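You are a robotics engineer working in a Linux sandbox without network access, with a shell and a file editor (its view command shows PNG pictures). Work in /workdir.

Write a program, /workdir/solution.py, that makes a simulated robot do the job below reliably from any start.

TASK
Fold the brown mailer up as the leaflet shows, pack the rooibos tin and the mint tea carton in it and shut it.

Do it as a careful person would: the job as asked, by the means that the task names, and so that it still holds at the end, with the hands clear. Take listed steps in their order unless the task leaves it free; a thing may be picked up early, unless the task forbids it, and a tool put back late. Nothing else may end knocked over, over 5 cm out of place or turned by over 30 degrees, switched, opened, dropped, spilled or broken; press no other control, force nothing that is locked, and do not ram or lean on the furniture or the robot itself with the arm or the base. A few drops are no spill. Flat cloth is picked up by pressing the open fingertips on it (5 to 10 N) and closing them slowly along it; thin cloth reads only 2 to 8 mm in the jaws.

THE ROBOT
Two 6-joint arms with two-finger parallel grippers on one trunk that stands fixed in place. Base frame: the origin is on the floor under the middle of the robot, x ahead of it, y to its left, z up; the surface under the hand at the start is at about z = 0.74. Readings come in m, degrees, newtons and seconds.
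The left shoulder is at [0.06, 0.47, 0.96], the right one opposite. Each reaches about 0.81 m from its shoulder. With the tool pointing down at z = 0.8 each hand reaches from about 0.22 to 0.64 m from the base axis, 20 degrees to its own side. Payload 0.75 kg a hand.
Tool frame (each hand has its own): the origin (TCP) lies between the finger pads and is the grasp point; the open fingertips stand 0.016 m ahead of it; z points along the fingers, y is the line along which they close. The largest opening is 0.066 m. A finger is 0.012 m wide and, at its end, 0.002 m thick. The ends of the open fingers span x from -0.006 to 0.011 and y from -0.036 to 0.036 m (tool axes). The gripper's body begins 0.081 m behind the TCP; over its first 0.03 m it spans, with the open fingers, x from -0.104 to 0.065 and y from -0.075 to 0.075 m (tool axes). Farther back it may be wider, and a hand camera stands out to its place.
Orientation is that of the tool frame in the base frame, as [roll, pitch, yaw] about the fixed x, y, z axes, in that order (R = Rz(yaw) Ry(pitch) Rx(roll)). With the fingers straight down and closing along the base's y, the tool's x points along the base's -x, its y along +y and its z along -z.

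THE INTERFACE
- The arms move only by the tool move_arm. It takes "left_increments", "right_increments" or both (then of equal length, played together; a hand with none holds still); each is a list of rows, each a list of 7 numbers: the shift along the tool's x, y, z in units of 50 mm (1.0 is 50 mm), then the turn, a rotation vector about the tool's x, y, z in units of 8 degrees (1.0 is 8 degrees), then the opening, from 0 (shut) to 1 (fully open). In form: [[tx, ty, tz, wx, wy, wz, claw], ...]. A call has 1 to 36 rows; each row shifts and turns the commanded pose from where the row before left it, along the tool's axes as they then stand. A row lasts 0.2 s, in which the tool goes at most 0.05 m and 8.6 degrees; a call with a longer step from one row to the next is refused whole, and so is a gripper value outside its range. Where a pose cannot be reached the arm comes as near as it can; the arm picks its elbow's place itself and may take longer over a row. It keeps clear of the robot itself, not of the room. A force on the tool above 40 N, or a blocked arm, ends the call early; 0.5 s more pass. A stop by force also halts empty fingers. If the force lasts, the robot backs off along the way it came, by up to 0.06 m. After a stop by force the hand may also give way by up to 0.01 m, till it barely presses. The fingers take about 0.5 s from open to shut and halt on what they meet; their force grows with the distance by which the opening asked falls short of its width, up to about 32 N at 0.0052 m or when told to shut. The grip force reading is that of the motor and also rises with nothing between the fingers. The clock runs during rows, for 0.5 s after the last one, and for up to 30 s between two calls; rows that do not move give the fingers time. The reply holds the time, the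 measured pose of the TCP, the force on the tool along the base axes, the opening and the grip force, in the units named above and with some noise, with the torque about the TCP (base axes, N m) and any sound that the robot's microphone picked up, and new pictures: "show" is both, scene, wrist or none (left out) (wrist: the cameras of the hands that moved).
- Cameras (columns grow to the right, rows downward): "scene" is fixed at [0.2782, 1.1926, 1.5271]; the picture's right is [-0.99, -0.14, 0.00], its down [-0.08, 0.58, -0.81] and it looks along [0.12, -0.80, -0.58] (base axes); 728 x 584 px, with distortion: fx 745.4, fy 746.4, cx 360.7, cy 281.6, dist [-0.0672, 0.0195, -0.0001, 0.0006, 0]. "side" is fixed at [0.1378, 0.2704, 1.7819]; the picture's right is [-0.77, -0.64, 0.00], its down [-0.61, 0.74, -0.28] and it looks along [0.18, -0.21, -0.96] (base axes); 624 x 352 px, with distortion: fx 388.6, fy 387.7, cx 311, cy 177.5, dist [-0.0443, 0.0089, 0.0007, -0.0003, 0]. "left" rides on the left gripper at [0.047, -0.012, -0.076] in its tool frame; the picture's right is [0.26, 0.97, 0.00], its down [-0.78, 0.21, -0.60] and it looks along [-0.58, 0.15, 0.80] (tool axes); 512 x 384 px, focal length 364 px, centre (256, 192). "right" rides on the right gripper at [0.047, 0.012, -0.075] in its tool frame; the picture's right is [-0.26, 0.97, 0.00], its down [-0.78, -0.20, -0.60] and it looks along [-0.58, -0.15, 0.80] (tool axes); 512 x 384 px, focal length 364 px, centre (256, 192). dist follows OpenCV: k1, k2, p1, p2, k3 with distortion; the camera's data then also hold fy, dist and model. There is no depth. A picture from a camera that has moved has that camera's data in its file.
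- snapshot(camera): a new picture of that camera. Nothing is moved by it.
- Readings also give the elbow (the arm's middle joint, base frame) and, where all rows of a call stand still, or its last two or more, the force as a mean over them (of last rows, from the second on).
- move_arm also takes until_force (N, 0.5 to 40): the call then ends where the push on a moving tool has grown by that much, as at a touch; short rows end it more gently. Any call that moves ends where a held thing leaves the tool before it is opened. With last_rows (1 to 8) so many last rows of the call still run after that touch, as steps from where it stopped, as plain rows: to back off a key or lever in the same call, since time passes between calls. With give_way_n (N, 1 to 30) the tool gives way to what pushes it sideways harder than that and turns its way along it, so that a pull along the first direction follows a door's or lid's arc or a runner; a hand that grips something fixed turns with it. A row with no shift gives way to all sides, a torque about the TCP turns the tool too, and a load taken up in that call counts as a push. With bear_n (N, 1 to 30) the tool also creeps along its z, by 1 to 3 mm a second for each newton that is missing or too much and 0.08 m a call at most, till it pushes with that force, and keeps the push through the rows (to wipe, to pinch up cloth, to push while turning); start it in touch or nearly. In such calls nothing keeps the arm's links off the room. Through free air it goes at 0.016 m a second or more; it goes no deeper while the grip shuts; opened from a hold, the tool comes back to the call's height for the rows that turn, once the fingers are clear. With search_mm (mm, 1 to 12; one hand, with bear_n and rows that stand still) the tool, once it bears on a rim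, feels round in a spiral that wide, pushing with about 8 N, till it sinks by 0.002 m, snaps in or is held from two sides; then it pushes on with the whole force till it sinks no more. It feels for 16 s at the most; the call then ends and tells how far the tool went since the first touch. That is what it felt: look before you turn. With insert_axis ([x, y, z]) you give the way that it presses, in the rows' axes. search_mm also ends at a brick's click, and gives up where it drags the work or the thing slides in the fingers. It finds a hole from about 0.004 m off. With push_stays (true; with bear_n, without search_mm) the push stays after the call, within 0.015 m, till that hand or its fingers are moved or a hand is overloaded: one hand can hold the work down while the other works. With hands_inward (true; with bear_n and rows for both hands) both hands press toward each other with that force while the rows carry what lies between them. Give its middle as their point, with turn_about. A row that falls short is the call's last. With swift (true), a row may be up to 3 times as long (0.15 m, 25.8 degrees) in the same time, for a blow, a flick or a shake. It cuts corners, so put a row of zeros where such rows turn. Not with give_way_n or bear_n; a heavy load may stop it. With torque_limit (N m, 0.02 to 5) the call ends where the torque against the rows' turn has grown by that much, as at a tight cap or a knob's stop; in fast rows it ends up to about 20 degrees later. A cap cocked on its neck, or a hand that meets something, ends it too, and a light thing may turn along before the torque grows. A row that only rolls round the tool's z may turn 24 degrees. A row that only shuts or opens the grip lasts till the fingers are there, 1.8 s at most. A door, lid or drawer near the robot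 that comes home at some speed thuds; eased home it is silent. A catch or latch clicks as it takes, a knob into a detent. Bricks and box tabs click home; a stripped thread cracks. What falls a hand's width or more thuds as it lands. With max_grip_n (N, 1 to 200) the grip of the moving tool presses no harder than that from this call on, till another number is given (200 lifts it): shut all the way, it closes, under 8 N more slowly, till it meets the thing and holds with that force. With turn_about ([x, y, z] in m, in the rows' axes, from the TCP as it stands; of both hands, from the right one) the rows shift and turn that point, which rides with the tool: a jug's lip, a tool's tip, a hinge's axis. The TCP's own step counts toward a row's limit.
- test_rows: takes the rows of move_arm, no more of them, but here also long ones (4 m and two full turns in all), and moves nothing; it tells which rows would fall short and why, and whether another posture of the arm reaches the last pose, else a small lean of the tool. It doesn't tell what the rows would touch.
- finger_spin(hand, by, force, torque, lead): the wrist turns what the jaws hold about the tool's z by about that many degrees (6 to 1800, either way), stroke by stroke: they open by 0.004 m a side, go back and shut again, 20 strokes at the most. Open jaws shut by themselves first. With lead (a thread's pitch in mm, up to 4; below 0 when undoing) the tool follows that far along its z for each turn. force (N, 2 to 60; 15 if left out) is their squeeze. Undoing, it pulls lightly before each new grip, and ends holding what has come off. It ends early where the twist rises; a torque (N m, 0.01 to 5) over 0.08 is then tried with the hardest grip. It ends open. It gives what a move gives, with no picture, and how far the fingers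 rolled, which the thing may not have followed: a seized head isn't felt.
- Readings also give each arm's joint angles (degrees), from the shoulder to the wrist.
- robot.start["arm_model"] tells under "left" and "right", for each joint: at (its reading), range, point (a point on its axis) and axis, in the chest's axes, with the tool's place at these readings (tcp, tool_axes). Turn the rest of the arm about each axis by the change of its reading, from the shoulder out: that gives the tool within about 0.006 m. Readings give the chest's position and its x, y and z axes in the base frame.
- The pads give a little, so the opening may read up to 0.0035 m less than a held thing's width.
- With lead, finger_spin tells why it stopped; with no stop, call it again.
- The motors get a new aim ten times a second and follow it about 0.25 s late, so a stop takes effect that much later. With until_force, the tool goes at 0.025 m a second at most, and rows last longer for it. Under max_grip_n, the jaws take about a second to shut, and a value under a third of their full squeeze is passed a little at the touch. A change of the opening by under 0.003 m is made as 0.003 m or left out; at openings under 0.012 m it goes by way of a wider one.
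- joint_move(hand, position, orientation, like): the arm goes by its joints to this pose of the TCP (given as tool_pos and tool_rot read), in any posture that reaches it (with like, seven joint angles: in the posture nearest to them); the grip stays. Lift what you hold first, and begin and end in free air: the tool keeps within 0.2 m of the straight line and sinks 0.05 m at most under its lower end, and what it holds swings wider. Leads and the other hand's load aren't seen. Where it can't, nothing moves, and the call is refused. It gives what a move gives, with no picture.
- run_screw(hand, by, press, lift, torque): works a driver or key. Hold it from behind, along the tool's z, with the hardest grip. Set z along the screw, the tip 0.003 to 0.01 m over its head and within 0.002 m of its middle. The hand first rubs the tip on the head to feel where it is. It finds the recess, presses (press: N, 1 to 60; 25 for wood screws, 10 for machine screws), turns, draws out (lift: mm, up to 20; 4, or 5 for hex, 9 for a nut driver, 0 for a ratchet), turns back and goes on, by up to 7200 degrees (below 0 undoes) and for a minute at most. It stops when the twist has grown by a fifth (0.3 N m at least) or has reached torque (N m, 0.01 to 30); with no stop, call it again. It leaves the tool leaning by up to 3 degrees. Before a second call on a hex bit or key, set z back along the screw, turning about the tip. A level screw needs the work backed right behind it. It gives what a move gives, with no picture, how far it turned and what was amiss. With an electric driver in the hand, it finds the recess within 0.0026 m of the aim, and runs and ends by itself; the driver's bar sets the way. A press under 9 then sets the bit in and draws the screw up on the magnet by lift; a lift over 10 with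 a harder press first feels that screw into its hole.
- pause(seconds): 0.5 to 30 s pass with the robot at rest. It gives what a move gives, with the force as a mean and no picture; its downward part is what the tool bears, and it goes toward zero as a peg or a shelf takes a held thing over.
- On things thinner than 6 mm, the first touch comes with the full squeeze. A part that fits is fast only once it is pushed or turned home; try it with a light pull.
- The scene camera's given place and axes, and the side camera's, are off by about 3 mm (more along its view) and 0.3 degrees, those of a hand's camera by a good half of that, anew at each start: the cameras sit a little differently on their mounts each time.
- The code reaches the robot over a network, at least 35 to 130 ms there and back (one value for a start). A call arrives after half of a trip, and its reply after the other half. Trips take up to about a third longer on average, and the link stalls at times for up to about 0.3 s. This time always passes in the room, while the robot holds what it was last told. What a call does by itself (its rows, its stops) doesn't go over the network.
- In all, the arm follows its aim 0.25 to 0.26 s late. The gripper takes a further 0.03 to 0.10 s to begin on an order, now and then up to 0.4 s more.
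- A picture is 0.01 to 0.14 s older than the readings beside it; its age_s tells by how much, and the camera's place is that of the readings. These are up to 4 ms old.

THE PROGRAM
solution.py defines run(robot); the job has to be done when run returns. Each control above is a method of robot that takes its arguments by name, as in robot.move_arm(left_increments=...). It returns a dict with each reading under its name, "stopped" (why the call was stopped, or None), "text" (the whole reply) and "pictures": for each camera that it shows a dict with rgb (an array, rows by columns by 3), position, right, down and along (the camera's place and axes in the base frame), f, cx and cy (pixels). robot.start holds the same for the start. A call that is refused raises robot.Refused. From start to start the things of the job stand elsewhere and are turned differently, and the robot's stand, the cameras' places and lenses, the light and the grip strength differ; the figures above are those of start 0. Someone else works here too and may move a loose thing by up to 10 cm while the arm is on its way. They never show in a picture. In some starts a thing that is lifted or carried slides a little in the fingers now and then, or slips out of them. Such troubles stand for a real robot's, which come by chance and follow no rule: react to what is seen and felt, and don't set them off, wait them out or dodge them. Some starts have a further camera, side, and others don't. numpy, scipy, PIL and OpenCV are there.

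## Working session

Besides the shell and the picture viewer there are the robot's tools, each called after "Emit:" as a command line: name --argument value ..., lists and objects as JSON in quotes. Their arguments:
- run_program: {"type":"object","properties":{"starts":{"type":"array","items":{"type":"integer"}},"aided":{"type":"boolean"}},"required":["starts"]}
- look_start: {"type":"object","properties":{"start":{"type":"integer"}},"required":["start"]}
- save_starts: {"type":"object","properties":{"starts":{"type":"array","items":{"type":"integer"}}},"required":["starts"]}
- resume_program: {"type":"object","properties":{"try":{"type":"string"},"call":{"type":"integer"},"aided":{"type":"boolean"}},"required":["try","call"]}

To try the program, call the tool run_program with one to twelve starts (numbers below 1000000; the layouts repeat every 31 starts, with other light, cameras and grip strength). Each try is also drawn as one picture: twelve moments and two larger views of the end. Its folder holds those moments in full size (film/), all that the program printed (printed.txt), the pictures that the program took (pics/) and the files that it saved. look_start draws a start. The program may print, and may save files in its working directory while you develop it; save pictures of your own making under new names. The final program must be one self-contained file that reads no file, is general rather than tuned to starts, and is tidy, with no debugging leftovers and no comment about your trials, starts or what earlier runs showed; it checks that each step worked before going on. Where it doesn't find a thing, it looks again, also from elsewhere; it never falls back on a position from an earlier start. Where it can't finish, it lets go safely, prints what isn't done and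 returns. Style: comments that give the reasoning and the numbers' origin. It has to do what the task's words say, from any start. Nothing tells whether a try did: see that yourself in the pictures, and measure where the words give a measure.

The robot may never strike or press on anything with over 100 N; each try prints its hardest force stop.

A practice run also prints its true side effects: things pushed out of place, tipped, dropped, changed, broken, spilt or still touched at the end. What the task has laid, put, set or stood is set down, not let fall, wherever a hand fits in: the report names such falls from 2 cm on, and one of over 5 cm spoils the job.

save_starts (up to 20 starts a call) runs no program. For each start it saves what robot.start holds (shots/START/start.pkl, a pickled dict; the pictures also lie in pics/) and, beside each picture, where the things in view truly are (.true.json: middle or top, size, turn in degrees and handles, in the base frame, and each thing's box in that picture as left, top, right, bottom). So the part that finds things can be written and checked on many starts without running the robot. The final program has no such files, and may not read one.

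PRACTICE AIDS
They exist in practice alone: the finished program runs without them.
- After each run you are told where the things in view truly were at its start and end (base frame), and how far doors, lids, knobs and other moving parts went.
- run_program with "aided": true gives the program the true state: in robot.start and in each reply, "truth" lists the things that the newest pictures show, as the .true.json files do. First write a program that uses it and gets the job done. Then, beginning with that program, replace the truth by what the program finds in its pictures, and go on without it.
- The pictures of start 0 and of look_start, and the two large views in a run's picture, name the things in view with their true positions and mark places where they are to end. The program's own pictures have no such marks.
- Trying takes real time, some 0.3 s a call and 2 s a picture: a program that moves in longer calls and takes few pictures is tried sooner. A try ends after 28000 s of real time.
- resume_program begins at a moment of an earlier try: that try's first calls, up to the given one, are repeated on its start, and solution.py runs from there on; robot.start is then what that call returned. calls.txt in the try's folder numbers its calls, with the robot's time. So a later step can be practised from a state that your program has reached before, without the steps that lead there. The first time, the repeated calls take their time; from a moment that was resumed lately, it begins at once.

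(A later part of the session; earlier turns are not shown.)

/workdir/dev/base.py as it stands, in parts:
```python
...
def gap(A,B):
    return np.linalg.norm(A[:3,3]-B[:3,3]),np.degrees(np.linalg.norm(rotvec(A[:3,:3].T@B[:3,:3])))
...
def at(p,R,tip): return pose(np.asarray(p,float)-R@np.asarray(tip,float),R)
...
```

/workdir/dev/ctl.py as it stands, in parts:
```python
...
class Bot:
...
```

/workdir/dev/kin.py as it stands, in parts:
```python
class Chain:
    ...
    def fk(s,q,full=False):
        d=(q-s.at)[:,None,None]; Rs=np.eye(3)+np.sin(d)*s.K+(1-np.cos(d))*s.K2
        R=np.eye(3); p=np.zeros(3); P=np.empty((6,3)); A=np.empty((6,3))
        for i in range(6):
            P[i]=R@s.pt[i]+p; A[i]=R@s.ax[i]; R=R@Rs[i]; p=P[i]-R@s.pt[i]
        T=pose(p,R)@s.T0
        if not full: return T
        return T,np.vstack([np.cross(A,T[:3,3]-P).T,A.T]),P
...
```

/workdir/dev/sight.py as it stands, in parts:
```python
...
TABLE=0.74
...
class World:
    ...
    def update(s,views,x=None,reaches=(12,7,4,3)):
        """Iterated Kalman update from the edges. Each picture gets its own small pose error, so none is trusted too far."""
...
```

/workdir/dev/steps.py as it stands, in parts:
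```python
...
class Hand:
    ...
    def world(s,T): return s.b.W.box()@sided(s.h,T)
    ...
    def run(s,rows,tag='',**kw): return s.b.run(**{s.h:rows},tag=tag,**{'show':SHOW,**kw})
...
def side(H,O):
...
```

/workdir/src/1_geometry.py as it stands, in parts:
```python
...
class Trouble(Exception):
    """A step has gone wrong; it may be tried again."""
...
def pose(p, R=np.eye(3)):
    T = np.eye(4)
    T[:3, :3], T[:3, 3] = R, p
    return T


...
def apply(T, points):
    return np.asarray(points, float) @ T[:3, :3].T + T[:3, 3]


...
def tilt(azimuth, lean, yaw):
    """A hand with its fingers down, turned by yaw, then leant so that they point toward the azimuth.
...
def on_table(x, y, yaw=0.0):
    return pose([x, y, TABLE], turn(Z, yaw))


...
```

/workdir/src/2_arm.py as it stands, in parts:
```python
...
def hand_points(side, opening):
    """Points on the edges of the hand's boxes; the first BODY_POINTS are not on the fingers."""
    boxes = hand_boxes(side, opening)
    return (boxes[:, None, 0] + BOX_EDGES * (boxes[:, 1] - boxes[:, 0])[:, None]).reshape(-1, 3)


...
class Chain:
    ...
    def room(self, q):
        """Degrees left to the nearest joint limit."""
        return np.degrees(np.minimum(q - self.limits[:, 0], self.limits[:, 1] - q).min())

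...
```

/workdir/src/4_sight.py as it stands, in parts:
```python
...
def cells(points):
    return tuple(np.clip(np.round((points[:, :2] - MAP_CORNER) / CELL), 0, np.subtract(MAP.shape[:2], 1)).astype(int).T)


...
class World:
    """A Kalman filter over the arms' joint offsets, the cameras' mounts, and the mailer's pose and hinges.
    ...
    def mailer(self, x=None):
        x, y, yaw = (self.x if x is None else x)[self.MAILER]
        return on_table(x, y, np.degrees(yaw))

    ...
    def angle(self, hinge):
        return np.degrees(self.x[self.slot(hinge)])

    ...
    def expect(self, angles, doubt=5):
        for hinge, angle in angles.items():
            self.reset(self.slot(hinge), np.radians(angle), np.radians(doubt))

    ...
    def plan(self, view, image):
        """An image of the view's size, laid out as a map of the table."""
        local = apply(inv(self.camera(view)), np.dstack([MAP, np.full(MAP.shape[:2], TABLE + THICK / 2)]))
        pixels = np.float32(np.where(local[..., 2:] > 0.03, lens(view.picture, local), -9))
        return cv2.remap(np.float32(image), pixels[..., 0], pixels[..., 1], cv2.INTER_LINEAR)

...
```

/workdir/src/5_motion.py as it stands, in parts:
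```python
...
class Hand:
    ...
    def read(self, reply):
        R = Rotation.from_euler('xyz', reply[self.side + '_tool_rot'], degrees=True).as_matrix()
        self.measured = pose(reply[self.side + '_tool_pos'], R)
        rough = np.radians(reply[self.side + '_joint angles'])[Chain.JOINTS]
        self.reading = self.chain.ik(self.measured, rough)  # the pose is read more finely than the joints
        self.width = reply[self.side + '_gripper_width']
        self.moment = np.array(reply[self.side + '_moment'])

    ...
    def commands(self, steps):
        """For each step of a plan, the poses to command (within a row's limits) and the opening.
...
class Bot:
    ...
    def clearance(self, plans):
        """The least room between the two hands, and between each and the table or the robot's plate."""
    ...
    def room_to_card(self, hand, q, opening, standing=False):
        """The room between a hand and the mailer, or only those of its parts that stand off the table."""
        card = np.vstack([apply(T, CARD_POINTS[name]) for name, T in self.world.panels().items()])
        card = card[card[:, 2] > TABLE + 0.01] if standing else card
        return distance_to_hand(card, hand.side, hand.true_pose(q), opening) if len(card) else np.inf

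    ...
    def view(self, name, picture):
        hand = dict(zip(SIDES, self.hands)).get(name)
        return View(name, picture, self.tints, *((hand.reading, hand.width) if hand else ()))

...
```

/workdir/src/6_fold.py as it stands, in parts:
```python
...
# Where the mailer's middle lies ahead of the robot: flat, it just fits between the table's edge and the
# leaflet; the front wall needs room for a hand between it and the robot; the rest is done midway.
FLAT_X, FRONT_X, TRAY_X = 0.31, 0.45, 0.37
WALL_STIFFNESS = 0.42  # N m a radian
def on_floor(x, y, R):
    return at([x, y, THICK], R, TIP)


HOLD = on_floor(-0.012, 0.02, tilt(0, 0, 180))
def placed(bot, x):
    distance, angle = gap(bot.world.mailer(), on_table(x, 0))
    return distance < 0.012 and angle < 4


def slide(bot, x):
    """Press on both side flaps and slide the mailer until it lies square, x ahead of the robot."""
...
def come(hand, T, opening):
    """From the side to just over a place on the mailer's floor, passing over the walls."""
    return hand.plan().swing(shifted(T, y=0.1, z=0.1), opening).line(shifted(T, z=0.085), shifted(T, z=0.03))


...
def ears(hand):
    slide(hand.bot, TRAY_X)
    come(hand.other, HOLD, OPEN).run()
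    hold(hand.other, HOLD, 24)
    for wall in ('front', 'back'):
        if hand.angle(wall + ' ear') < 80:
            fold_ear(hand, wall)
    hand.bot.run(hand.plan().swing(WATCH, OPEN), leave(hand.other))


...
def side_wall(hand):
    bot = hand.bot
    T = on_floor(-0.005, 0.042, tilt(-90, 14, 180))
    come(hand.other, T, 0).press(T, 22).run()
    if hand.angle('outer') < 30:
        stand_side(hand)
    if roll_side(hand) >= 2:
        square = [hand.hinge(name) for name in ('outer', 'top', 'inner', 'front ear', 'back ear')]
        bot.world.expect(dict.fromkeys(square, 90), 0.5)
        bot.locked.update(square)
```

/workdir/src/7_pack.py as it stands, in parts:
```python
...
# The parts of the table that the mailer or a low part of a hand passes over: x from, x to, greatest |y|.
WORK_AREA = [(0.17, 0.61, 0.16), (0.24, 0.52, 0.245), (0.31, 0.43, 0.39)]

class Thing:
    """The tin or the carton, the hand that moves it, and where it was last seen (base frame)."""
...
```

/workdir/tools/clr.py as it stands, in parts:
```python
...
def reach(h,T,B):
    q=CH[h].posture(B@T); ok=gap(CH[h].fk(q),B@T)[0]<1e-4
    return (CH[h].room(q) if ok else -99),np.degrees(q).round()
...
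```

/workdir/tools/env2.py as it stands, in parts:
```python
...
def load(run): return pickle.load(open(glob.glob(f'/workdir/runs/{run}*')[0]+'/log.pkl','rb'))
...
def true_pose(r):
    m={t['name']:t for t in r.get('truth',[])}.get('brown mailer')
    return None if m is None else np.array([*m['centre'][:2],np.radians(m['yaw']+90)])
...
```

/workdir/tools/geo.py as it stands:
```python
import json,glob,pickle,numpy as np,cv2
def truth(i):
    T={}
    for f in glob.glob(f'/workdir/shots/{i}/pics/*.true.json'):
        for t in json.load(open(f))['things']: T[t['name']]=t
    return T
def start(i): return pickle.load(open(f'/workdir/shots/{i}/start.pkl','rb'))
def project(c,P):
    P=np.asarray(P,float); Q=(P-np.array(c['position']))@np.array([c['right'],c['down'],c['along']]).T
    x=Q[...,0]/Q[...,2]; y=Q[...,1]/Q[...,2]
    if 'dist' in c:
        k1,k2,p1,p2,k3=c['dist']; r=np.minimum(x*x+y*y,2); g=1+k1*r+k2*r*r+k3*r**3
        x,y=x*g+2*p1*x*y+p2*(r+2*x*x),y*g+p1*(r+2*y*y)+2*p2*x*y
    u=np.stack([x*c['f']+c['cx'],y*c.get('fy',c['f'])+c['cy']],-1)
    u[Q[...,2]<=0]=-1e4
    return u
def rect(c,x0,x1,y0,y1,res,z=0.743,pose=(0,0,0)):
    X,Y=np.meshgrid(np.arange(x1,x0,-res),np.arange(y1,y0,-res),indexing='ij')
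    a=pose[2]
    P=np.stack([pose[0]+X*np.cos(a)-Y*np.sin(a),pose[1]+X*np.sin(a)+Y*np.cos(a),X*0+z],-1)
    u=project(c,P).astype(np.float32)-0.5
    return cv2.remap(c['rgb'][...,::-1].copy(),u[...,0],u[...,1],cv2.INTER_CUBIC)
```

```bash
cd /workdir; cat > tools/dry2.py <<'E'
# dry run of src against a perfect fake robot. usage: dry2.py starts [v]
exec(open('/workdir/tools/env2.py').read())
import inspect
VERB=len(sys.argv)>2; SW=np.full(MAP.shape[:2],1.); CUR={}
def tag():
    return '/'.join(f'{f.function}:{f.lineno}' for f in inspect.stack()[2:5] if f.function not in ('run','attempt','<lambda>','<module>','frun'))
def frun(s,*plans,carrying=False,**kw):
    c=s.clearance(plans); t=tag()
    if c<-.002: raise Trouble(f'collide {t} {c*1e3:.0f}')
    CUR['time']+=.2*max(len(p.steps) for p in plans)+.7
    for p in plans:
        h=p.hand; Q=np.degrees([x[0] for x in p.steps]); jump=np.abs(np.diff(np.vstack([np.degrees(h.q),Q]),axis=0)).max(); room=min(h.chain.room(x[0]) for x in p.steps)
        card=min(s.room_to_card(h,q,w,True) for q,w,_ in p.steps) if VERB else 1
        if not any(k in t for k in ('take','carry','set_down','park','locate','move:')):
            for q,w,_ in p.steps:
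                P=apply(h.true_pose(q),hand_points(h.side,w)); np.minimum.at(SW,cells(P),P[:,2]-TABLE)
        h.commands(p.steps); h.reading=h.q.copy(); h.width=max(h.opening,.008); h.measured=h.chain.fk(h.q); h.moment=np.zeros(3)
        if VERB or c<.004 or jump>16 or room<5: print('   ',t,h.side[0],len(p.steps),'q',*Q[-1].round().astype(int),'|q5| %.0f jump %.0f room %.0f clr %.0f card %.0f'%(np.abs(Q[:,4]).min(),jump,room,c*1e3,min(card,1)*1e3))
    return 2
Bot.run=frun; Bot.snap=lambda s,c:[]
def flook(s,expected={},cameras=None): s.world.expect(expected); CUR['pics']+=3
Bot.look=flook; check_grip=lambda *a:None
Thing.sight=lambda s,views,floor=TABLE: s.pose if s.pose is not None else CUR[s.name]
_find=World.find_blank; World.find_blank=lambda s,v:_find(s,v) if v else None
_look=World.look; World.look=lambda s,v,*a:True if not v else _look(s,v,*a)
_survey=survey
def survey(bot):
    try: _survey(bot)
    except Trouble as e:
        if 'clearly' not in str(e): raise
    for n,p in bot.robot.start['pictures'].items():
        v=bot.view(n,p); bot.bare|=bot.world.plan(v,v.table)>.5; bot.clear|=bot.world.plan(v,v.table|v.card)>.5
    for t,h in zip(bot.things,bot.hands): t.hand=h; t.pose=CUR[t.name]
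    if not VERB: bot.bare=cv2.morphologyEx(np.uint8(bot.bare),cv2.MORPH_CLOSE,np.ones((3,3)))>0
_sd=Thing.set_down
def sd(s,T): _sd(s,T); CUR[s.name]=s.pose; print('  ',s.name,'->',s.pose[:2,3].round(3),round(np.degrees(np.arctan2(s.pose[1,0],s.pose[0,0])))) if s.bot.world.angle('back')<10 else 0
Thing.set_down=sd
if len(sys.argv)>1:
  for k in eval(sys.argv[1]):
    T=truth(k); print('start',k); CUR.update(time=0,pics=0)
    for n in GOODS: CUR[n]=on_table(*T[n]['centre'][:2],T[n]['yaw'])
    class R: start=start(k); Refused=KeyError
    run(R); print('   time',round(CUR['time']),'pics',CUR['pics'],flush=True)
  np.save('/workdir/tmp/swept.npy',SW)
E
time python3 tools/dry2.py [18] v 2>&1 | cut -c1-170
```

```text
start 18
    survey:25/survey:28 l 8 q 54 10 101 0 69 34 |q5| 69 jump 5 room 38 clr 91 card 1000
    survey:25/survey:28 r 7 q 53 8 103 0 69 33 |q5| 69 jump 6 room 45 clr 91 card 1000
    survey:25/survey:28 l 8 q 41 30 86 13 80 26 |q5| 71 jump 5 room 40 clr 92 card 1000
    survey:25/survey:28 r 8 q 39 29 88 13 79 25 |q5| 70 jump 5 room 41 clr 92 card 1000
    survey:25/survey:28 l 9 q 56 23 105 0 52 66 |q5| 52 jump 8 room 41 clr 69 card 1000
    survey:25/survey:28 r 9 q 55 21 108 0 51 65 |q5| 51 jump 8 room 42 clr 69 card 1000
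    survey:25/survey:28 l 10 q 36 16 118 27 38 -4 |q5| 38 jump 11 room 48 clr 70 card 1000
    survey:25/survey:28 r 10 q 34 15 119 27 38 -7 |q5| 38 jump 11 room 49 clr 70 card 1000
    survey:25/survey:28 l 13 q 46 13 112 0 56 -29 |q5| 39 jump 3 room 55 clr 75 card 1000
    survey:25/survey:28 r 13 q 44 11 114 0 55 -31 |q5| 39 jump 3 room 56 clr 75 card 1000
    survey:25/survey:28 l 12 q 40 27 89 0 64 -85 |q5| 56 jump 7 room 43 clr 79 card 1000
    survey:25/survey:28 r 12 q 39 25 91 0 63 -86 |q5| 55 jump 7 room 45 clr 79 card 1000
    watch:254 l 11 q 31 1 135 38 35 -86 |q5| 35 jump 6 room 43 clr 53 card 1000
    watch:254 r 11 q 27 4 132 37 40 -94 |q5| 40 jump 6 room 46 clr 53 card 1000
    locate:67/park:134 l 14 q 28 15 113 -7 62 -25 |q5| 37 jump 7 room 44 clr 55 card 1000
    locate:67/take:77 l 6 q 28 15 113 -7 62 -25 |q5| 62 jump 3 room 55 clr 74 card 1000
    take:78/move:97 l 9 q 30 31 109 -7 51 -22 |q5| 51 jump 4 room 39 clr 74 card 1000
    take:79/move:97 l 7 q 30 31 109 -7 51 -22 |q5| 51 jump 0 room 39 clr 74 card 1000
    carry:85/move:99 l 13 q 9 18 125 2 50 7 |q5| 50 jump 3 room 41 clr 74 card 1000
    carry:85/set_down:90 l 5 q 9 24 125 3 44 7 |q5| 44 jump 2 room 46 clr 74 card 1000
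    set_down:91/sd:36 l 5 q 9 24 125 3 44 7 |q5| 44 jump 0 room 46 clr 74 card 1000
    set_down:93/sd:36 l 2 q 9 18 125 2 49 7 |q5| 46 jump 3 room 49 clr 74 card 1000
   rooibos tin -> [0.34 0.42] 180
    park:147 l 4 q 9 7 121 2 64 8 |q5| 52 jump 4 room 54 clr 74 card 1000
    watch:254 l 19 q 31 1 135 38 35 -86 |q5| 35 jump 6 room 43 clr 53 card 1000
    watch:254 r 5 q 27 4 132 37 40 -94 |q5| 40 jump 0 room 46 clr 53 card 1000
    locate:67/park:134 r 17 q 28 19 107 -1 66 -4 |q5| 41 jump 7 room 48 clr 53 card 1000
    locate:67/take:77 r 6 q 28 19 107 -1 66 -4 |q5| 66 jump 3 room 51 clr 53 card 1000
    take:78/move:97 r 9 q 28 35 102 -1 56 -3 |q5| 56 jump 4 room 35 clr 53 card 1000
    take:79/move:97 r 7 q 28 35 102 -1 56 -3 |q5| 56 jump 0 room 35 clr 53 card 1000
    carry:85/move:99 r 9 q 20 42 79 4 71 18 |q5| 58 jump 4 room 28 clr 53 card 1000
    carry:85/set_down:90 r 5 q 20 46 79 4 67 18 |q5| 67 jump 1 room 24 clr 53 card 1000
    set_down:91/sd:36 r 5 q 20 46 79 4 67 18 |q5| 67 jump 0 room 24 clr 53 card 1000
    set_down:93/sd:36 r 2 q 20 42 79 4 70 18 |q5| 68 jump 2 room 26 clr 53 card 1000
   mint tea carton -> [ 0.485 -0.3  ] -180
    park:147 r 4 q 20 35 75 4 81 19 |q5| 73 jump 3 room 30 clr 53 card 1000
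    watch:254 l 5 q 31 1 135 38 35 -86 |q5| 35 jump 0 room 43 clr 53 card 1000
    watch:254 r 21 q 27 4 132 37 40 -94 |q5| 40 jump 7 room 36 clr 53 card 1000
    lift_wing:138/back_wall:175 l 17 q 37 49 65 7 61 36 |q5| 36 jump 8 room 21 clr 33 card 1000
    lift_wing:138/back_wall:175 r 30 q 43 57 47 10 69 128 |q5| 40 jump 8 room 13 clr 33 card 1000
    lift_wing:140/back_wall:175 r 10 q 43 61 48 10 63 127 |q5| 63 jump 1 room 9 clr 35 card 1000
    pry:92/lift_wing:141 l 13 q 38 53 63 7 59 37 |q5| 58 jump 1 room 17 clr 29 card 1000
    pry:98/lift_wing:141 l 24 q 37 47 66 7 62 36 |q5| 59 jump 6 room 17 clr 15 card 1000
    lift_wing:142/back_wall:175 l 4 q 36 32 84 7 59 35 |q5| 59 jump 5 room 27 clr 52 card 1000
    lift_wing:142/back_wall:175 r 7 q 43 48 61 10 63 127 |q5| 63 jump 5 room 9 clr 52 card 1000
    watch:254/back_wall:176 l 19 q 31 1 135 38 35 -86 |q5| 35 jump 8 room 39 clr 53 card 1000
    watch:254/back_wall:176 r 31 q 27 4 132 37 40 -94 |q5| 40 jump 8 room 22 clr 53 card 1000
    back_wall:180 r 32 q 63 48 73 0 58 -119 |q5| 40 jump 6 room 22 clr 19 card 98
    lift_back:159/back_wall:182 l 88 q 32 35 116 105 53 38 |q5| 35 jump 6 room 26 clr 16 card -5
    back_wall:187 l 3 q 33 34 117 107 52 35 |q5| 52 jump 1 room 36 clr 19 card 54
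    back_wall:188 r 32 q 27 4 132 37 40 -94 |q5| 40 jump 7 room 22 clr 19 card 98
    back_wall:195 l 123 q 23 23 128 100 56 31 |q5| 47 jump 9 room 24 clr 16 card 48
    watch:254 l 31 q 31 1 135 38 35 -86 |q5| 35 jump 4 room 43 clr 53 card 68
    watch:254 r 5 q 27 4 132 37 40 -94 |q5| 40 jump 0 room 46 clr 53 card 259
    slide:38/lift_front:231 l 7 q 44 12 124 9 39 -50 |q5| 36 jump 11 room 45 clr 52 card 43
    slide:38/lift_front:231 r 7 q 40 13 122 10 40 -59 |q5| 40 jump 11 room 48 clr 52 card 45
    slide:46/lift_front:231 l 10 q 46 25 122 11 28 -51 |q5| 28 jump 2 room 45 clr 42 card 31
    slide:46/lift_front:231 r 10 q 43 25 121 12 29 -60 |q5| 29 jump 2 room 45 clr 42 card 31
    slide:53/lift_front:231 l 17 q 32 35 92 9 48 -64 |q5| 29 jump 3 room 31 clr 54 card -18
    slide:53/lift_front:231 r 17 q 32 35 92 9 48 -64 |q5| 30 jump 3 room 31 clr 54 card -19
    watch:254/slide:55/lift_front:231 l 7 q 19 22 103 31 50 -90 |q5| 49 jump 8 room 37 clr 119 card 40
    watch:254/slide:55/lift_front:231 r 7 q 19 22 103 31 50 -90 |q5| 49 jump 8 room 37 clr 119 card 41
    lift_front:232 l 33 q 75 41 105 -78 53 -133 |q5| 50 jump 4 room 29 clr 12 card 49
    grasp_lid:125/lift_front:233 r 41 q 23 50 80 82 59 61 |q5| 51 jump 5 room 20 clr 12 card -0
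    lift_front:234 r 6 q 20 64 54 74 73 95 |q5| 61 jump 7 room 6 clr 12 card -13
    lift_front:235 l 4 q 72 42 103 -80 51 -135 |q5| 51 jump 1 room 28 clr 15 card 87
    lift_front:236 r 41 q 19 22 103 31 50 -90 |q5| 50 jump 6 room 8 clr 16 card -12
    lift_front:238 r 32 q 50 57 55 -3 65 -129 |q5| 51 jump 7 room 13 clr 20 card 16
    push_front:223/lift_front:239 l 24 q 70 21 113 -72 52 -148 |q5| 40 jump 4 room 27 clr 21 card 57
    push_front:224/lift_front:239 r 28 q 19 22 103 31 50 -90 |q5| 50 jump 7 room 13 clr 52 card 16
    watch:254 l 32 q 19 22 103 31 50 -90 |q5| 50 jump 4 room 28 clr 51 card 51
    watch:254 r 5 q 19 22 103 31 50 -90 |q5| 50 jump 0 room 48 clr 51 card 77
    front_wall:247 r 33 q 50 57 58 -18 54 -121 |q5| 50 jump 7 room 13 clr 70 card 7
    front_wall:248 l 37 q 71 39 103 -79 51 -138 |q5| 50 jump 4 room 31 clr 16 card 13
    push_front:223/front_wall:249 l 117 q 64 16 117 -79 41 -139 |q5| 32 jump 8 room 31 clr 21 card -5
    push_front:224/front_wall:249 r 29 q 19 22 103 31 50 -90 |q5| 50 jump 7 room 13 clr 60 card 7
    watch:254 l 31 q 19 22 103 31 50 -90 |q5| 41 jump 4 room 37 clr 71 card 50
    watch:254 r 5 q 19 22 103 31 50 -90 |q5| 50 jump 0 room 48 clr 71 card 78
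    slide:38/ears:284 l 7 q 30 29 94 9 53 -65 |q5| 51 jump 8 room 41 clr 152 card 48
    slide:38/ears:284 r 7 q 30 29 94 9 53 -65 |q5| 51 jump 8 room 41 clr 152 card 48
    slide:46/ears:284 l 10 q 32 39 93 10 45 -65 |q5| 45 jump 1 room 31 clr 82 card 30
    slide:46/ears:284 r 10 q 32 39 93 10 45 -65 |q5| 45 jump 1 room 31 clr 82 card 30
    slide:53/ears:284 l 11 q 38 26 110 10 39 -59 |q5| 35 jump 3 room 32 clr 82 card 30
    slide:53/ears:284 r 11 q 38 26 110 10 39 -59 |q5| 35 jump 3 room 32 clr 82 card 30
    watch:254/slide:55/ears:284 l 7 q 24 11 121 35 43 -91 |q5| 40 jump 10 room 46 clr 115 card 40
    watch:254/slide:55/ears:284 r 7 q 24 11 121 35 43 -91 |q5| 40 jump 10 room 46 clr 115 card 40
    ears:285 r 24 q 57 49 66 0 66 -123 |q5| 43 jump 6 room 21 clr 65 card 20
    hold:70/ears:286 r 9 q 57 52 66 0 62 -123 |q5| 62 jump 1 room 18 clr 65 card 18
    pinch:259/fold_ear:279 l 58 q 42 31 123 107 37 -146 |q5| 37 jump 10 room 6 clr 4 card -6
    fold_ear:280/ears:289 l 10 q 29 25 133 99 43 -151 |q5| 37 jump 2 room 24 clr 27 card 13
    pinch:259/fold_ear:279 l 55 q 28 47 102 101 56 -147 |q5| 44 jump 7 room 23 clr 16 card -9
    fold_ear:280/ears:289 l 10 q 18 38 111 88 55 -143 |q5| 55 jump 3 room 23 clr 16 card 7
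    ears:290 l 8 q 24 11 121 35 43 -91 |q5| 43 jump 9 room 34 clr 50 card 25
    ears:290 r 29 q 24 11 121 35 43 -91 |q5| 43 jump 6 room 18 clr 50 card 18
    watch:254 l 5 q 24 11 121 35 43 -91 |q5| 43 jump 0 room 57 clr 115 card 78
    watch:254 r 5 q 24 11 121 35 43 -91 |q5| 43 jump 0 room 57 clr 115 card 78
    ears:285 l 24 q 57 49 66 0 66 -123 |q5| 43 jump 7 room 21 clr 65 card 13
    hold:70/ears:286 l 9 q 57 52 66 0 62 -123 |q5| 62 jump 1 room 18 clr 65 card 6
    pinch:259/fold_ear:279 r 58 q 42 31 123 106 37 -146 |q5| 37 jump 10 room 6 clr 4 card -6
    fold_ear:280/ears:289 r 10 q 29 25 133 99 43 -151 |q5| 37 jump 2 room 24 clr 27 card 13
    pinch:259/fold_ear:279 r 55 q 28 47 102 101 56 -147 |q5| 44 jump 7 room 23 clr 16 card -9
    fold_ear:280/ears:289 r 10 q 18 38 111 88 55 -143 |q5| 55 jump 3 room 23 clr 16 card 7
    ears:290 r 8 q 24 11 121 35 43 -91 |q5| 43 jump 9 room 34 clr 50 card 25
    ears:290 l 29 q 24 11 121 35 43 -91 |q5| 43 jump 6 room 18 clr 50 card 6
    watch:254 l 5 q 24 11 121 35 43 -91 |q5| 43 jump 0 room 57 clr 115 card 78
    watch:254 r 5 q 24 11 121 35 43 -91 |q5| 43 jump 0 room 57 clr 115 card 78
    side_wall:383 l 33 q 51 43 86 13 41 -138 |q5| 41 jump 5 room 27 clr 68 card 1
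    stand_side:336/side_wall:385 r 16 q 39 24 113 10 38 -149 |q5| 38 jump 4 room 26 clr 65 card 30
    pry:92/stand_side:337 r 13 q 40 29 112 11 34 -149 |q5| 33 jump 1 room 25 clr 65 card 36
    pry:98/stand_side:337 r 25 q 40 21 112 9 42 -147 |q5| 34 jump 4 room 26 clr 65 card 21
    stand_side:350/side_wall:385 r 118 q 16 34 128 102 76 -162 |q5| 41 jump 5 room 13 clr 22 card -5
    roll_side:360/side_wall:386 r 55 q 60 36 105 -67 33 -61 |q5| 12 jump 12 room 13 clr 6 card -4
    roll_side:364/side_wall:386 r 4 q 61 36 103 -64 35 -66 |q5| 35 jump 5 room 34 clr 9 card -6
    roll_side:368/side_wall:386 r 2 q 61 36 103 -64 35 -66 |q5| 35 jump 0 room 34 clr 9 card -6
    roll_side:369/side_wall:386 l 13 q 40 17 106 14 48 -149 |q5| 41 jump 4 room 26 clr 9 card 1
    roll_side:372/side_wall:386 r 3 q 62 38 99 -58 42 -74 |q5| 42 jump 8 room 32 clr 29 card -5
    roll_side:375/side_wall:386 r 5 q 64 41 93 -53 51 -84 |q5| 45 jump 3 room 29 clr 29 card -5
    roll_side:376/side_wall:386 r 12 q 65 22 108 -51 54 -86 |q5| 51 jump 5 room 29 clr 15 card -4
    watch:254 l 18 q 24 11 121 35 43 -91 |q5| 43 jump 4 room 28 clr 34 card 26
    watch:254 r 21 q 24 11 121 35 43 -91 |q5| 43 jump 5 room 48 clr 34 card 21
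    side_wall:383 r 33 q 51 43 86 13 41 -138 |q5| 41 jump 5 room 27 clr 68 card 1
    stand_side:336/side_wall:385 l 16 q 39 24 113 10 38 -149 |q5| 38 jump 4 room 26 clr 65 card 27
    pry:92/stand_side:337 l 13 q 40 29 112 11 34 -149 |q5| 33 jump 1 room 25 clr 65 card 36
    pry:98/stand_side:337 l 25 q 40 21 112 9 42 -147 |q5| 34 jump 4 room 26 clr 65 card 21
    stand_side:350/side_wall:385 l 118 q 16 34 127 102 76 -162 |q5| 41 jump 5 room 13 clr 22 card -5
    roll_side:360/side_wall:386 l 55 q 61 36 105 -67 33 -62 |q5| 12 jump 12 room 13 clr 6 card -4
    roll_side:364/side_wall:386 l 4 q 61 36 103 -63 35 -66 |q5| 35 jump 5 room 34 clr 9 card -6
    roll_side:368/side_wall:386 l 2 q 61 36 103 -63 35 -66 |q5| 35 jump 0 room 34 clr 9 card -6
    roll_side:369/side_wall:386 r 13 q 40 17 106 14 48 -149 |q5| 41 jump 4 room 26 clr 9 card 1
    roll_side:372/side_wall:386 l 3 q 62 38 99 -58 42 -74 |q5| 42 jump 8 room 32 clr 29 card -5
    roll_side:375/side_wall:386 l 5 q 64 41 93 -53 51 -84 |q5| 45 jump 3 room 29 clr 29 card -5
    roll_side:376/side_wall:386 l 12 q 65 22 108 -51 54 -86 |q5| 51 jump 5 room 29 clr 15 card -4
    watch:254 l 21 q 24 11 121 35 43 -91 |q5| 43 jump 5 room 48 clr 34 card 21
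    watch:254 r 18 q 24 11 121 35 43 -91 |q5| 43 jump 4 room 28 clr 34 card 29
    locate:67/take:77 l 20 q 10 5 129 2 58 8 |q5| 43 jump 7 room 49 clr 101 card 84
    take:78/move:97 l 9 q 9 24 125 3 44 7 |q5| 44 jump 4 room 46 clr 82 card 202
    take:79/move:97 l 7 q 9 24 125 3 44 7 |q5| 44 jump 0 room 46 clr 82 card 202
    carry:85/move:99 l 47 q 59 40 75 -12 58 -115 |q5| 40 jump 7 room 30 clr 58 card 28
    carry:85/set_down:90 l 8 q 59 47 76 -13 52 -113 |q5| 52 jump 1 room 23 clr 51 card 19
    set_down:91/sd:36 l 5 q 59 47 76 -13 52 -113 |q5| 52 jump 0 room 23 clr 51 card -1
    set_down:93/sd:36 l 2 q 59 44 76 -13 55 -114 |q5| 53 jump 2 room 25 clr 51 card 7
    pack:165 l 5 q 60 37 75 -12 62 -115 |q5| 57 jump 2 room 29 clr 55 card 13
    pack:167 l 5 q 62 18 113 -39 42 -90 |q5| 42 jump 9 room 38 clr 50 card 23
    watch:254 l 19 q 24 11 121 35 43 -91 |q5| 42 jump 5 room 52 clr 51 card 20
    watch:254 r 5 q 24 11 121 35 43 -91 |q5| 43 jump 0 room 57 clr 51 card 78
    locate:67/take:77 r 21 q 21 32 86 4 74 19 |q5| 44 jump 7 room 38 clr 115 card 49
    take:78/move:97 r 9 q 20 46 79 4 67 18 |q5| 67 jump 3 room 24 clr 82 card 82
    take:79/move:97 r 7 q 20 46 79 4 67 18 |q5| 67 jump 0 room 24 clr 82 card 82
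    carry:85/move:99 r 47 q 59 40 75 -12 58 -115 |q5| 40 jump 7 room 25 clr 58 card 28
    carry:85/set_down:90 r 8 q 59 47 76 -13 51 -113 |q5| 51 jump 1 room 23 clr 51 card 19
    set_down:91/sd:36 r 5 q 59 47 76 -13 51 -113 |q5| 51 jump 0 room 23 clr 51 card 1
    set_down:93/sd:36 r 2 q 59 44 76 -13 55 -114 |q5| 53 jump 2 room 25 clr 51 card 7
    pack:165 r 5 q 60 37 76 -12 62 -115 |q5| 57 jump 2 room 29 clr 55 card 13
    pack:167 r 5 q 62 18 114 -39 42 -90 |q5| 42 jump 9 room 38 clr 50 card 23
    watch:254 l 5 q 24 11 121 35 43 -91 |q5| 43 jump 0 room 57 clr 51 card 78
    watch:254 r 19 q 24 11 121 35 43 -91 |q5| 42 jump 5 room 52 clr 51 card 20
    hold_by_goods:176/crease_tuck:196 r 25 q 65 45 73 -21 55 -104 |q5| 42 jump 7 room 25 clr 26 card 16
    hold:70/hold_by_goods:177 r 7 q 62 49 69 -13 57 -111 |q5| 56 jump 4 room 21 clr 36 card 8
    crease_tuck:197 l 40 q 27 33 98 98 64 58 |q5| 43 jump 5 room 37 clr 39 card -3
    crease_tuck:200 l 58 q 14 19 129 107 72 -24 |q5| 59 jump 6 room 33 clr 27 card -1
    crease_tuck:201 r 31 q 24 11 121 35 43 -91 |q5| 42 jump 7 room 21 clr 26 card 8
    watch:254 l 25 q 24 11 121 35 43 -91 |q5| 43 jump 3 room 49 clr 100 card 52
    watch:254 r 5 q 24 11 121 35 43 -91 |q5| 43 jump 0 room 57 clr 100 card 78
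    hold_by_goods:176/fold_wing:215 r 25 q 65 45 73 -21 55 -104 |q5| 42 jump 7 room 25 clr 26 card 16
    hold:70/hold_by_goods:177 r 7 q 62 49 69 -13 57 -111 |q5| 56 jump 4 room 21 clr 36 card 8
    pinch:259/fold_wing:217 l 60 q 27 42 103 105 65 -145 |q5| 44 jump 5 room 26 clr 17 card -8
    fold_wing:218 l 10 q 15 36 113 96 72 -148 |q5| 65 jump 2 room 27 clr 18 card 10
    fold_wing:219 r 31 q 24 11 121 35 43 -91 |q5| 42 jump 7 room 21 clr 26 card 8
    watch:254 l 14 q 24 11 121 35 43 -91 |q5| 43 jump 6 room 29 clr 85 card 13
    watch:254 r 5 q 24 11 121 35 43 -91 |q5| 43 jump 0 room 57 clr 85 card 78
    hold_by_goods:176/fold_wing:215 l 25 q 65 45 73 -21 55 -104 |q5| 42 jump 7 room 25 clr 26 card 16
    hold:70/hold_by_goods:177 l 7 q 62 49 69 -13 57 -111 |q5| 57 jump 4 room 21 clr 36 card 8
    pinch:259/fold_wing:217 r 60 q 27 42 103 105 65 -145 |q5| 44 jump 5 room 26 clr 17 card -9
    fold_wing:218 r 10 q 15 36 113 96 72 -148 |q5| 65 jump 2 room 27 clr 18 card 10
    fold_wing:219 l 31 q 24 11 121 35 43 -91 |q5| 42 jump 7 room 21 clr 26 card 8
    watch:254 l 5 q 24 11 121 35 43 -91 |q5| 43 jump 0 room 57 clr 85 card 91
    watch:254 r 14 q 24 11 121 35 43 -91 |q5| 43 jump 6 room 29 clr 85 card 12
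    lean_lid:234 l 90 q 53 10 103 -15 58 -120 |q5| 43 jump 13 room 20 clr 78 card -5
    watch:254 l 19 q 24 11 121 35 43 -91 |q5| 43 jump 3 room 56 clr 105 card 38
    watch:254 r 5 q 24 11 121 35 43 -91 |q5| 43 jump 0 room 57 clr 105 card 91
    shut_lid:263 l 14 q 48 44 54 24 84 -42 |q5| 47 jump 9 room 26 clr 62 card 0
    shut_lid:263 r 16 q 25 45 78 48 65 -5 |q5| 43 jump 6 room 25 clr 62 card 18
    shut_lid:265 l 2 q 48 44 55 24 82 -43 |q5| 82 jump 1 room 26 clr 15 card -4
    shut_lid:265 r 14 q 38 56 61 49 60 8 |q5| 60 jump 2 room 13 clr 15 card -5
    shut_lid:274 l 5 q 57 35 72 5 63 -35 |q5| 63 jump 7 room 29 clr 20 card -5
    shut_lid:274 r 4 q 38 56 61 49 60 8 |q5| 60 jump 0 room 14 clr 20 card -5
    shut_lid:274 l 5 q 62 34 77 -12 57 -23 |q5| 57 jump 4 room 36 clr 29 card -4
    shut_lid:274 r 4 q 38 56 61 49 60 8 |q5| 60 jump 0 room 14 clr 29 card -5
    shut_lid:274 l 5 q 67 33 83 -30 52 -8 |q5| 52 jump 5 room 37 clr 31 card -2
    shut_lid:274 r 4 q 38 56 61 49 60 8 |q5| 60 jump 0 room 14 clr 31 card -5
    shut_lid:274 l 5 q 71 33 87 -44 50 6 |q5| 50 jump 4 room 37 clr 31 card -7
    shut_lid:274 r 4 q 38 56 61 49 60 8 |q5| 60 jump 0 room 14 clr 31 card -5
    shut_lid:274 l 5 q 74 35 91 -56 50 18 |q5| 49 jump 3 room 35 clr 33 card -9
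    shut_lid:274 r 4 q 38 56 61 49 60 8 |q5| 60 jump 0 room 14 clr 33 card -5
    shut_lid:274 l 5 q 76 37 92 -64 51 27 |q5| 50 jump 2 room 33 clr 16 card -8
    shut_lid:274 r 4 q 38 56 61 49 60 8 |q5| 60 jump 0 room 14 clr 16 card -5
    shut_lid:277 l 6 q 69 39 76 -22 59 -11 |q5| 52 jump 8 room 31 clr 20 card -6
    shut_lid:277 r 1 q 38 56 61 49 60 8 |q5| 60 jump 0 room 14 clr 20 card -5
    shut_lid:282 l 21 q 65 43 71 -8 62 -22 |q5| 61 jump 6 room 27 clr 22 card -12
    shut_lid:283 l 17 q 24 11 121 35 43 -91 |q5| 43 jump 8 room 27 clr 31 card -10
    shut_lid:283 r 22 q 24 11 121 35 43 -91 |q5| 43 jump 6 room 13 clr 31 card 1
    watch:254 l 5 q 24 11 121 35 43 -91 |q5| 43 jump 0 room 57 clr 115 card 104
    watch:254 r 5 q 24 11 121 35 43 -91 |q5| 43 jump 0 room 57 clr 115 card 104
done: the mailer is folded, packed and shut
   time 754 pics 72
real	0m14.386s
user	0m14.679s
sys	0m0.093s
```

```bash
cd /workdir; python3 - <<'E'
s=open('tools/dry2.py').read()
s=s.replace("if VERB or c<.004 or jump>16 or room<5: print(","""P=[apply(h.true_pose(q),hand_points(h.side,w)) for q,w,_ in p.steps]; pl=min(map(distance_to_plate,P)); tb=min(x[:BODY_POINTS,2].min() for x in P)-TABLE
        J=np.degrees([np.minimum(x[0]-h.chain.limits[:,0],h.chain.limits[:,1]-x[0]) for x in p.steps]).min(0).argmin()
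        if VERB or c<LIM or jump>16 or room<LIM*700: print(f'plate {pl*1e3:.0f} table {tb*1e3:.0f} j{J}',""")
s=s.replace("VERB=len(sys.argv)>2;","VERB='v' in sys.argv; LIM=.014 if 'c' in sys.argv else .003;")
open('tools/dry2.py','w').write(s)
E
python3 tools/dry2.py [18] c 2>&1 | cut -c1-170
python3 - <<'E'
exec(open('/workdir/tools/env2.py').read())
S=np.load('/workdir/tmp/swept.npy'); S=np.minimum(S,S[:,::-1])
for thr in (.021,.028):
    m=S<thr; print(thr)
    for y0 in np.arange(.14,.42,.02):
        sel=m&(MAP[...,1]>=y0)&(MAP[...,1]<y0+.02)
        if sel.any():
            xs=np.unique((MAP[...,0][sel]*100).round().astype(int)); print(round(y0,2),*xs)
E
```

```text
start 18
   rooibos tin -> [0.485 0.29 ] 180
   mint tea carton -> [ 0.485 -0.295] -180
plate 223 table 79 j1     lift_wing:140/back_wall:175 r 10 q 43 61 48 10 63 127 |q5| 63 jump 1 room 9 clr 35 card 1000
plate 204 table 79 j1     lift_wing:142/back_wall:175 r 7 q 43 48 61 10 63 127 |q5| 63 jump 5 room 9 clr 52 card 1000
plate 12 table 20 j1     lift_front:232 l 33 q 75 41 105 -78 53 -133 |q5| 50 jump 4 room 29 clr 12 card 1000
plate 194 table 26 j1     grasp_lid:125/lift_front:233 r 41 q 23 50 80 82 59 61 |q5| 51 jump 5 room 20 clr 12 card 1000
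plate 265 table 15 j1     lift_front:234 r 6 q 20 64 54 74 73 95 |q5| 61 jump 7 room 6 clr 12 card 1000
plate 195 table 16 j1     lift_front:236 r 41 q 19 22 103 31 50 -90 |q5| 50 jump 6 room 8 clr 16 card 1000
plate 4 table 26 j5     pinch:259/fold_ear:279 l 58 q 42 31 123 107 37 -146 |q5| 37 jump 10 room 6 clr 4 card 1000
plate 4 table 26 j5     pinch:259/fold_ear:279 r 58 q 42 31 123 106 37 -146 |q5| 37 jump 10 room 6 clr 4 card 1000
plate 29 table 44 j5     roll_side:360/side_wall:386 r 55 q 60 36 105 -67 33 -61 |q5| 12 jump 12 room 13 clr 6 card 1000
plate 29 table 47 j1     roll_side:364/side_wall:386 r 4 q 61 36 103 -64 35 -66 |q5| 35 jump 5 room 34 clr 9 card 1000
plate 29 table 47 j1     roll_side:368/side_wall:386 r 2 q 61 36 103 -64 35 -66 |q5| 35 jump 0 room 34 clr 9 card 1000
plate 72 table 68 j5     roll_side:369/side_wall:386 l 13 q 40 17 106 14 48 -149 |q5| 41 jump 4 room 26 clr 9 card 1000
plate 29 table 44 j5     roll_side:360/side_wall:386 l 55 q 61 36 105 -67 33 -62 |q5| 12 jump 12 room 13 clr 6 card 1000
plate 29 table 47 j1     roll_side:364/side_wall:386 l 4 q 61 36 103 -63 35 -66 |q5| 35 jump 5 room 34 clr 9 card 1000
plate 29 table 47 j1     roll_side:368/side_wall:386 l 2 q 61 36 103 -63 35 -66 |q5| 35 jump 0 room 34 clr 9 card 1000
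plate 72 table 68 j5     roll_side:369/side_wall:386 r 13 q 40 17 106 14 48 -149 |q5| 41 jump 4 room 26 clr 9 card 1000
done: the mailer is folded, packed and shut
   time 754 pics 72
0.021
0.14 22 23 24 25 26 27 28 29 30 31 32 33 34 35 36 37 39 40 41 42 43 44 45 46 47 48 49 50 51 52
0.16 22 23 24 25 26 29 30 31 32 34 36 37 42 43 44 45 46 48 49 50 51 52
0.18 22 24 26 27 28 29 30 31 32 33 34 35 36 37 38 39 40 41 42 43 44 45 46 47 48 49 50 52
0.2 26 27 28 29 30 31 32 33 34 35 36 37 38 39 40 41 42 43 44 45 46 47 48 49 50
0.22 33 34 35 36 37 38 40 41 42 43 45 47 54
0.24 34 35 36 37 38 39 41 43 45 47
0.26 34 35 36 37 38 39
0.28 34 35
0.028
0.14 22 23 24 25 26 27 28 29 30 31 32 33 34 35 36 37 38 39 40 41 42 43 44 45 46 47 48 49 50 51 52
0.16 22 23 24 25 26 27 28 29 30 31 32 33 34 35 36 37 38 39 40 41 42 43 44 45 46 47 48 49 50 51 52 53
0.18 21 22 23 24 26 27 28 29 30 31 32 33 34 35 36 37 38 39 40 41 42 43 44 45 46 47 48 49 50 51 52 53
0.2 25 26 27 28 29 30 31 32 33 34 35 36 37 38 39 40 41 42 43 44 45 46 47 48 49 50
0.22 23 25 26 27 28 29 30 31 32 33 34 35 36 37 38 39 40 41 42 43 44 45 46 47 48 49 50 51 52 53 54
0.24 23 24 25 26 27 28 29 30 31 32 33 34 35 36 37 38 39 40 41 42 43 44 45 46 47 48 49 54
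0.26 34 35 36 37 38 39 41 43 45 47
0.28 34 35 36 37 39
0.32 34 36 37 38
0.34 34 36 37
```

```bash
cd /workdir; python3 - <<'E'
s=open('src/6_fold.py').read()
s=s.replace("""# leaflet; the front wall needs room for a hand between it and the robot; the rest is done midway.
FLAT_X, FRONT_X, TRAY_X = 0.31, 0.45, 0.37""","""# leaflet; the front wall and its ears need room for a hand between them and the robot; the lid is shut
# with a hand behind the back wall, which has to be in reach.
FLAT_X, FRONT_X, EARS_X, TRAY_X = 0.31, 0.45, 0.405, 0.37""")
s=s.replace("slide(hand.bot, TRAY_X)\n    come(hand.other, HOLD","slide(hand.bot, EARS_X)\n    come(hand.other, HOLD")
s=s.replace("""    bot = hand.bot
    T = on_floor(-0.005, 0.042, tilt(-90, 14, 180))""","""    bot = hand.bot
    if max(abs(h.angle('outer')) for h in bot.hands) < 15:
        slide(bot, TRAY_X)
    T = on_floor(-0.005, 0.042, tilt(-90, 14, 180))""")
s=s.replace("""    distance, angle = gap(bot.world.mailer(), on_table(x, 0))
    return distance < 0.012 and angle < 4""","""    T = bot.world.mailer()
    return abs(T[0, 3] - x) < 0.008 and abs(T[1, 3]) < 0.012 and gap(T, on_table(x, 0))[1] < 3.5""")
open('src/6_fold.py','w').write(s)
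s=open('src/7_pack.py').read()
s=s.replace("[(0.17, 0.61, 0.16), (0.24, 0.52, 0.245), (0.31, 0.43, 0.39)]","[(0.17, 0.61, 0.17), (0.22, 0.555, 0.255), (0.32, 0.49, 0.29), (0.32, 0.41, 0.37)]")
open('src/7_pack.py','w').write(s)
E
(python3 tools/dry2.py "range(0,16)" > tmp/d1.txt 2>&1 &  python3 tools/dry2.py "range(16,31)" > tmp/d2.txt 2>&1; wait); cat tmp/d1.txt tmp/d2.txt | cut -c1-150 | tr '\n' '~' | sed 's/~   time[^~]*//g; s/~done[^~]*/ OK/g; s/~   rooibos tin/ tin/g; s/~   mint tea carton/ mint/g' | tr '~' '\n'
```

```text
start 0 mint -> [ 0.265 -0.285] -180
plate 43 table 73 j2     slide:47/back_wall:174 l 10 q 34 21 133 35 24 -96 |q5| 24 jump 2 room 45 clr 1 card 1000
plate 1 table 73 j1     slide:47/back_wall:174 r 10 q 65 39 93 8 34 -23 |q5| 34 jump 2 room 31 clr 1 card 1000 OK
start 1 tin -> [0.26  0.285] 180 OK
start 2 tin -> [0.35 0.4 ] 0 mint -> [ 0.54  -0.285] -180
trouble: collide slide:47/back_wall:174 -6
trouble: collide slide:39/lift_front:232 -6
trouble: collide slide:39/front_wall:245 -6
trouble: collide slide:39/ears:285 -6
trouble: collide slide:39/ears:285 -6
trouble: collide slide:39/side_wall:384 -6
trouble: collide slide:39/side_wall:384 -6
trouble: collide slide:39/side_wall:384 -6
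trouble: collide slide:39/side_wall:384 -6
not done, with all that follows it: roll the right wall in (it has not held after four tries)
start 3 tin -> [0.49 0.32] 180
trouble: collide slide:39/back_wall:174 -16
trouble: collide slide:39/lift_front:232 -21
trouble: collide slide:39/front_wall:245 -21
trouble: collide slide:39/ears:285 -21
trouble: collide slide:39/ears:285 -21
trouble: collide slide:39/side_wall:384 -21
trouble: collide slide:39/side_wall:384 -21
trouble: collide slide:39/side_wall:384 -21
trouble: collide slide:39/side_wall:384 -21
not done, with all that follows it: roll the right wall in (it has not held after four tries)
start 4 tin -> [0.48 0.32] 0
trouble: collide slide:47/back_wall:174 -7
trouble: collide slide:39/lift_front:232 -4
trouble: collide slide:39/front_wall:245 -4
trouble: collide slide:39/ears:285 -4
trouble: collide slide:39/ears:285 -4
trouble: collide slide:39/side_wall:384 -4
trouble: collide slide:39/side_wall:384 -4
trouble: collide slide:39/side_wall:384 -4
trouble: collide slide:39/side_wall:384 -4
not done, with all that follows it: roll the right wall in (it has not held after four tries)
start 5 tin -> [0.265 0.295] 180 OK
start 6 tin -> [0.37 0.4 ] 180 mint -> [ 0.265 -0.315] -180 OK
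start 7 tin -> [0.245 0.285] 180
trouble: the mint tea carton is out of reach
trouble: the mint tea carton is out of reach
trouble: the mint tea carton is out of reach
trouble: the mint tea carton is out of reach
not done, with all that follows it: put the mint tea carton aside (it has not held after four tries)
start 8 mint -> [ 0.265 -0.32 ] -180
trouble: the rooibos tin is out of reach
trouble: the rooibos tin is out of reach
trouble: the rooibos tin is out of reach
trouble: the rooibos tin is out of reach
not done, with all that follows it: pack the rooibos tin (it has not held after four tries)
start 9 tin -> [0.46  0.345] 180 mint -> [ 0.46 -0.32] 0 OK
start 10 tin -> [0.265 0.29 ] 180 mint -> [ 0.34 -0.41] -180 OK
start 11 mint -> [ 0.46 -0.32] -180 OK
start 12 tin -> [0.54 0.29] 0
trouble: collide slide:47/back_wall:174 -13
trouble: collide slide:39/lift_front:232 -18
trouble: collide slide:39/front_wall:245 -18
trouble: collide slide:39/ears:285 -18
trouble: collide slide:39/ears:285 -18
trouble: collide slide:39/side_wall:384 -18
trouble: collide slide:39/side_wall:384 -18
trouble: collide slide:39/side_wall:384 -18
trouble: collide slide:39/side_wall:384 -18
not done, with all that follows it: roll the right wall in (it has not held after four tries)
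start 13 tin -> [0.375 0.4  ] 0 mint -> [ 0.46  -0.325] -180
trouble: collide slide:47/back_wall:174 -3
trouble: collide slide:47/lift_front:232 -8
trouble: collide slide:47/front_wall:245 -8
trouble: collide slide:47/ears:285 -8
trouble: collide slide:47/ears:285 -8
trouble: collide slide:47/side_wall:384 -8
trouble: collide slide:47/side_wall:384 -8
trouble: collide slide:47/side_wall:384 -8
trouble: collide slide:47/side_wall:384 -8
not done, with all that follows it: roll the right wall in (it has not held after four tries)
start 14 mint -> [ 0.395 -0.4  ] -180
trouble: collide slide:39/back_wall:174 -10
trouble: collide slide:39/lift_front:232 -21
trouble: collide slide:39/front_wall:245 -21
trouble: collide slide:39/ears:285 -21
trouble: collide slide:39/ears:285 -21
trouble: collide slide:39/side_wall:384 -21
trouble: collide slide:39/side_wall:384 -21
trouble: collide slide:39/side_wall:384 -21
trouble: collide slide:39/side_wall:384 -21
not done, with all that follows it: roll the right wall in (it has not held after four tries)
start 15 tin -> [0.475 0.32 ] 0 OK
start 16 tin -> [0.46  0.325] 180 OK
start 17 tin -> [0.265 0.295] 180 mint -> [ 0.46  -0.325] -180 OK
start 18 tin -> [0.38 0.4 ] 180 mint -> [ 0.46  -0.325] -180 OK
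start 19 tin -> [0.265 0.285] 180 OK
start 20 mint -> [ 0.26  -0.285] -180 OK
start 21 tin -> [0.265 0.29 ] 180 mint -> [ 0.46 -0.33] -180 OK
start 22 tin -> [0.465 0.325] 180
trouble: collide slide:47/back_wall:174 -13
trouble: collide slide:39/lift_front:232 -5
trouble: collide slide:39/front_wall:245 -5
trouble: collide slide:39/ears:285 -5
trouble: collide slide:39/ears:285 -5
trouble: collide slide:39/side_wall:384 -5
trouble: collide slide:39/side_wall:384 -5
trouble: collide slide:39/side_wall:384 -5
trouble: collide slide:39/side_wall:384 -5
not done, with all that follows it: roll the right wall in (it has not held after four tries)
start 23 tin -> [0.54  0.285] 180 mint -> [ 0.265 -0.295] -180 OK
start 24 mint -> [ 0.335 -0.405] -180
trouble: collide slide:47/back_wall:174 -6
trouble: collide slide:39/lift_front:232 -8
trouble: collide slide:39/front_wall:245 -8
trouble: collide slide:39/ears:285 -8
trouble: collide slide:39/ears:285 -8
trouble: collide slide:39/side_wall:384 -8
trouble: collide slide:39/side_wall:384 -8
trouble: collide slide:39/side_wall:384 -8
trouble: collide slide:39/side_wall:384 -8
not done, with all that follows it: roll the right wall in (it has not held after four tries)
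start 25 mint -> [ 0.265 -0.315] -180 OK
start 26 tin -> [0.61  0.205] 0 OK
start 27 tin -> [0.265 0.32 ] 180 mint -> [ 0.475 -0.32 ] 0
trouble: collide slide:39/back_wall:174 -16
trouble: collide slide:39/lift_front:232 -21
trouble: collide slide:39/front_wall:245 -21
trouble: collide slide:39/ears:285 -21
trouble: collide slide:39/ears:285 -21
trouble: collide slide:39/side_wall:384 -21
trouble: collide slide:39/side_wall:384 -21
trouble: collide slide:39/side_wall:384 -21
trouble: collide slide:39/side_wall:384 -21
not done, with all that follows it: roll the right wall in (it has not held after four tries)
start 28 tin -> [0.38 0.4 ] 180 mint -> [ 0.48 -0.32] -180 OK
start 29 tin -> [0.3 0.4] 180 mint -> [ 0.26  -0.285] -180
plate 114 table 143 j1     slide:39/back_wall:174 l 7 q 31 20 112 20 48 -97 |q5| 48 jump 7 room 50 clr 3 card 1000
plate 3 table 143 j1     slide:39/back_wall:174 r 7 q 66 24 105 0 36 0 |q5| 21 jump 9 room 46 clr 3 card 1000
trouble: collide slide:47/back_wall:174 -13
trouble: collide slide:39/lift_front:232 -8
trouble: collide slide:39/front_wall:245 -8
trouble: collide slide:39/ears:285 -8
trouble: collide slide:39/ears:285 -8
trouble: collide slide:39/side_wall:384 -8
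trouble: collide slide:39/side_wall:384 -8
trouble: collide slide:39/side_wall:384 -8
trouble: collide slide:39/side_wall:384 -8
not done, with all that follows it: roll the right wall in (it has not held after four tries)
start 30 tin -> [0.465 0.32 ] 180 OK
```

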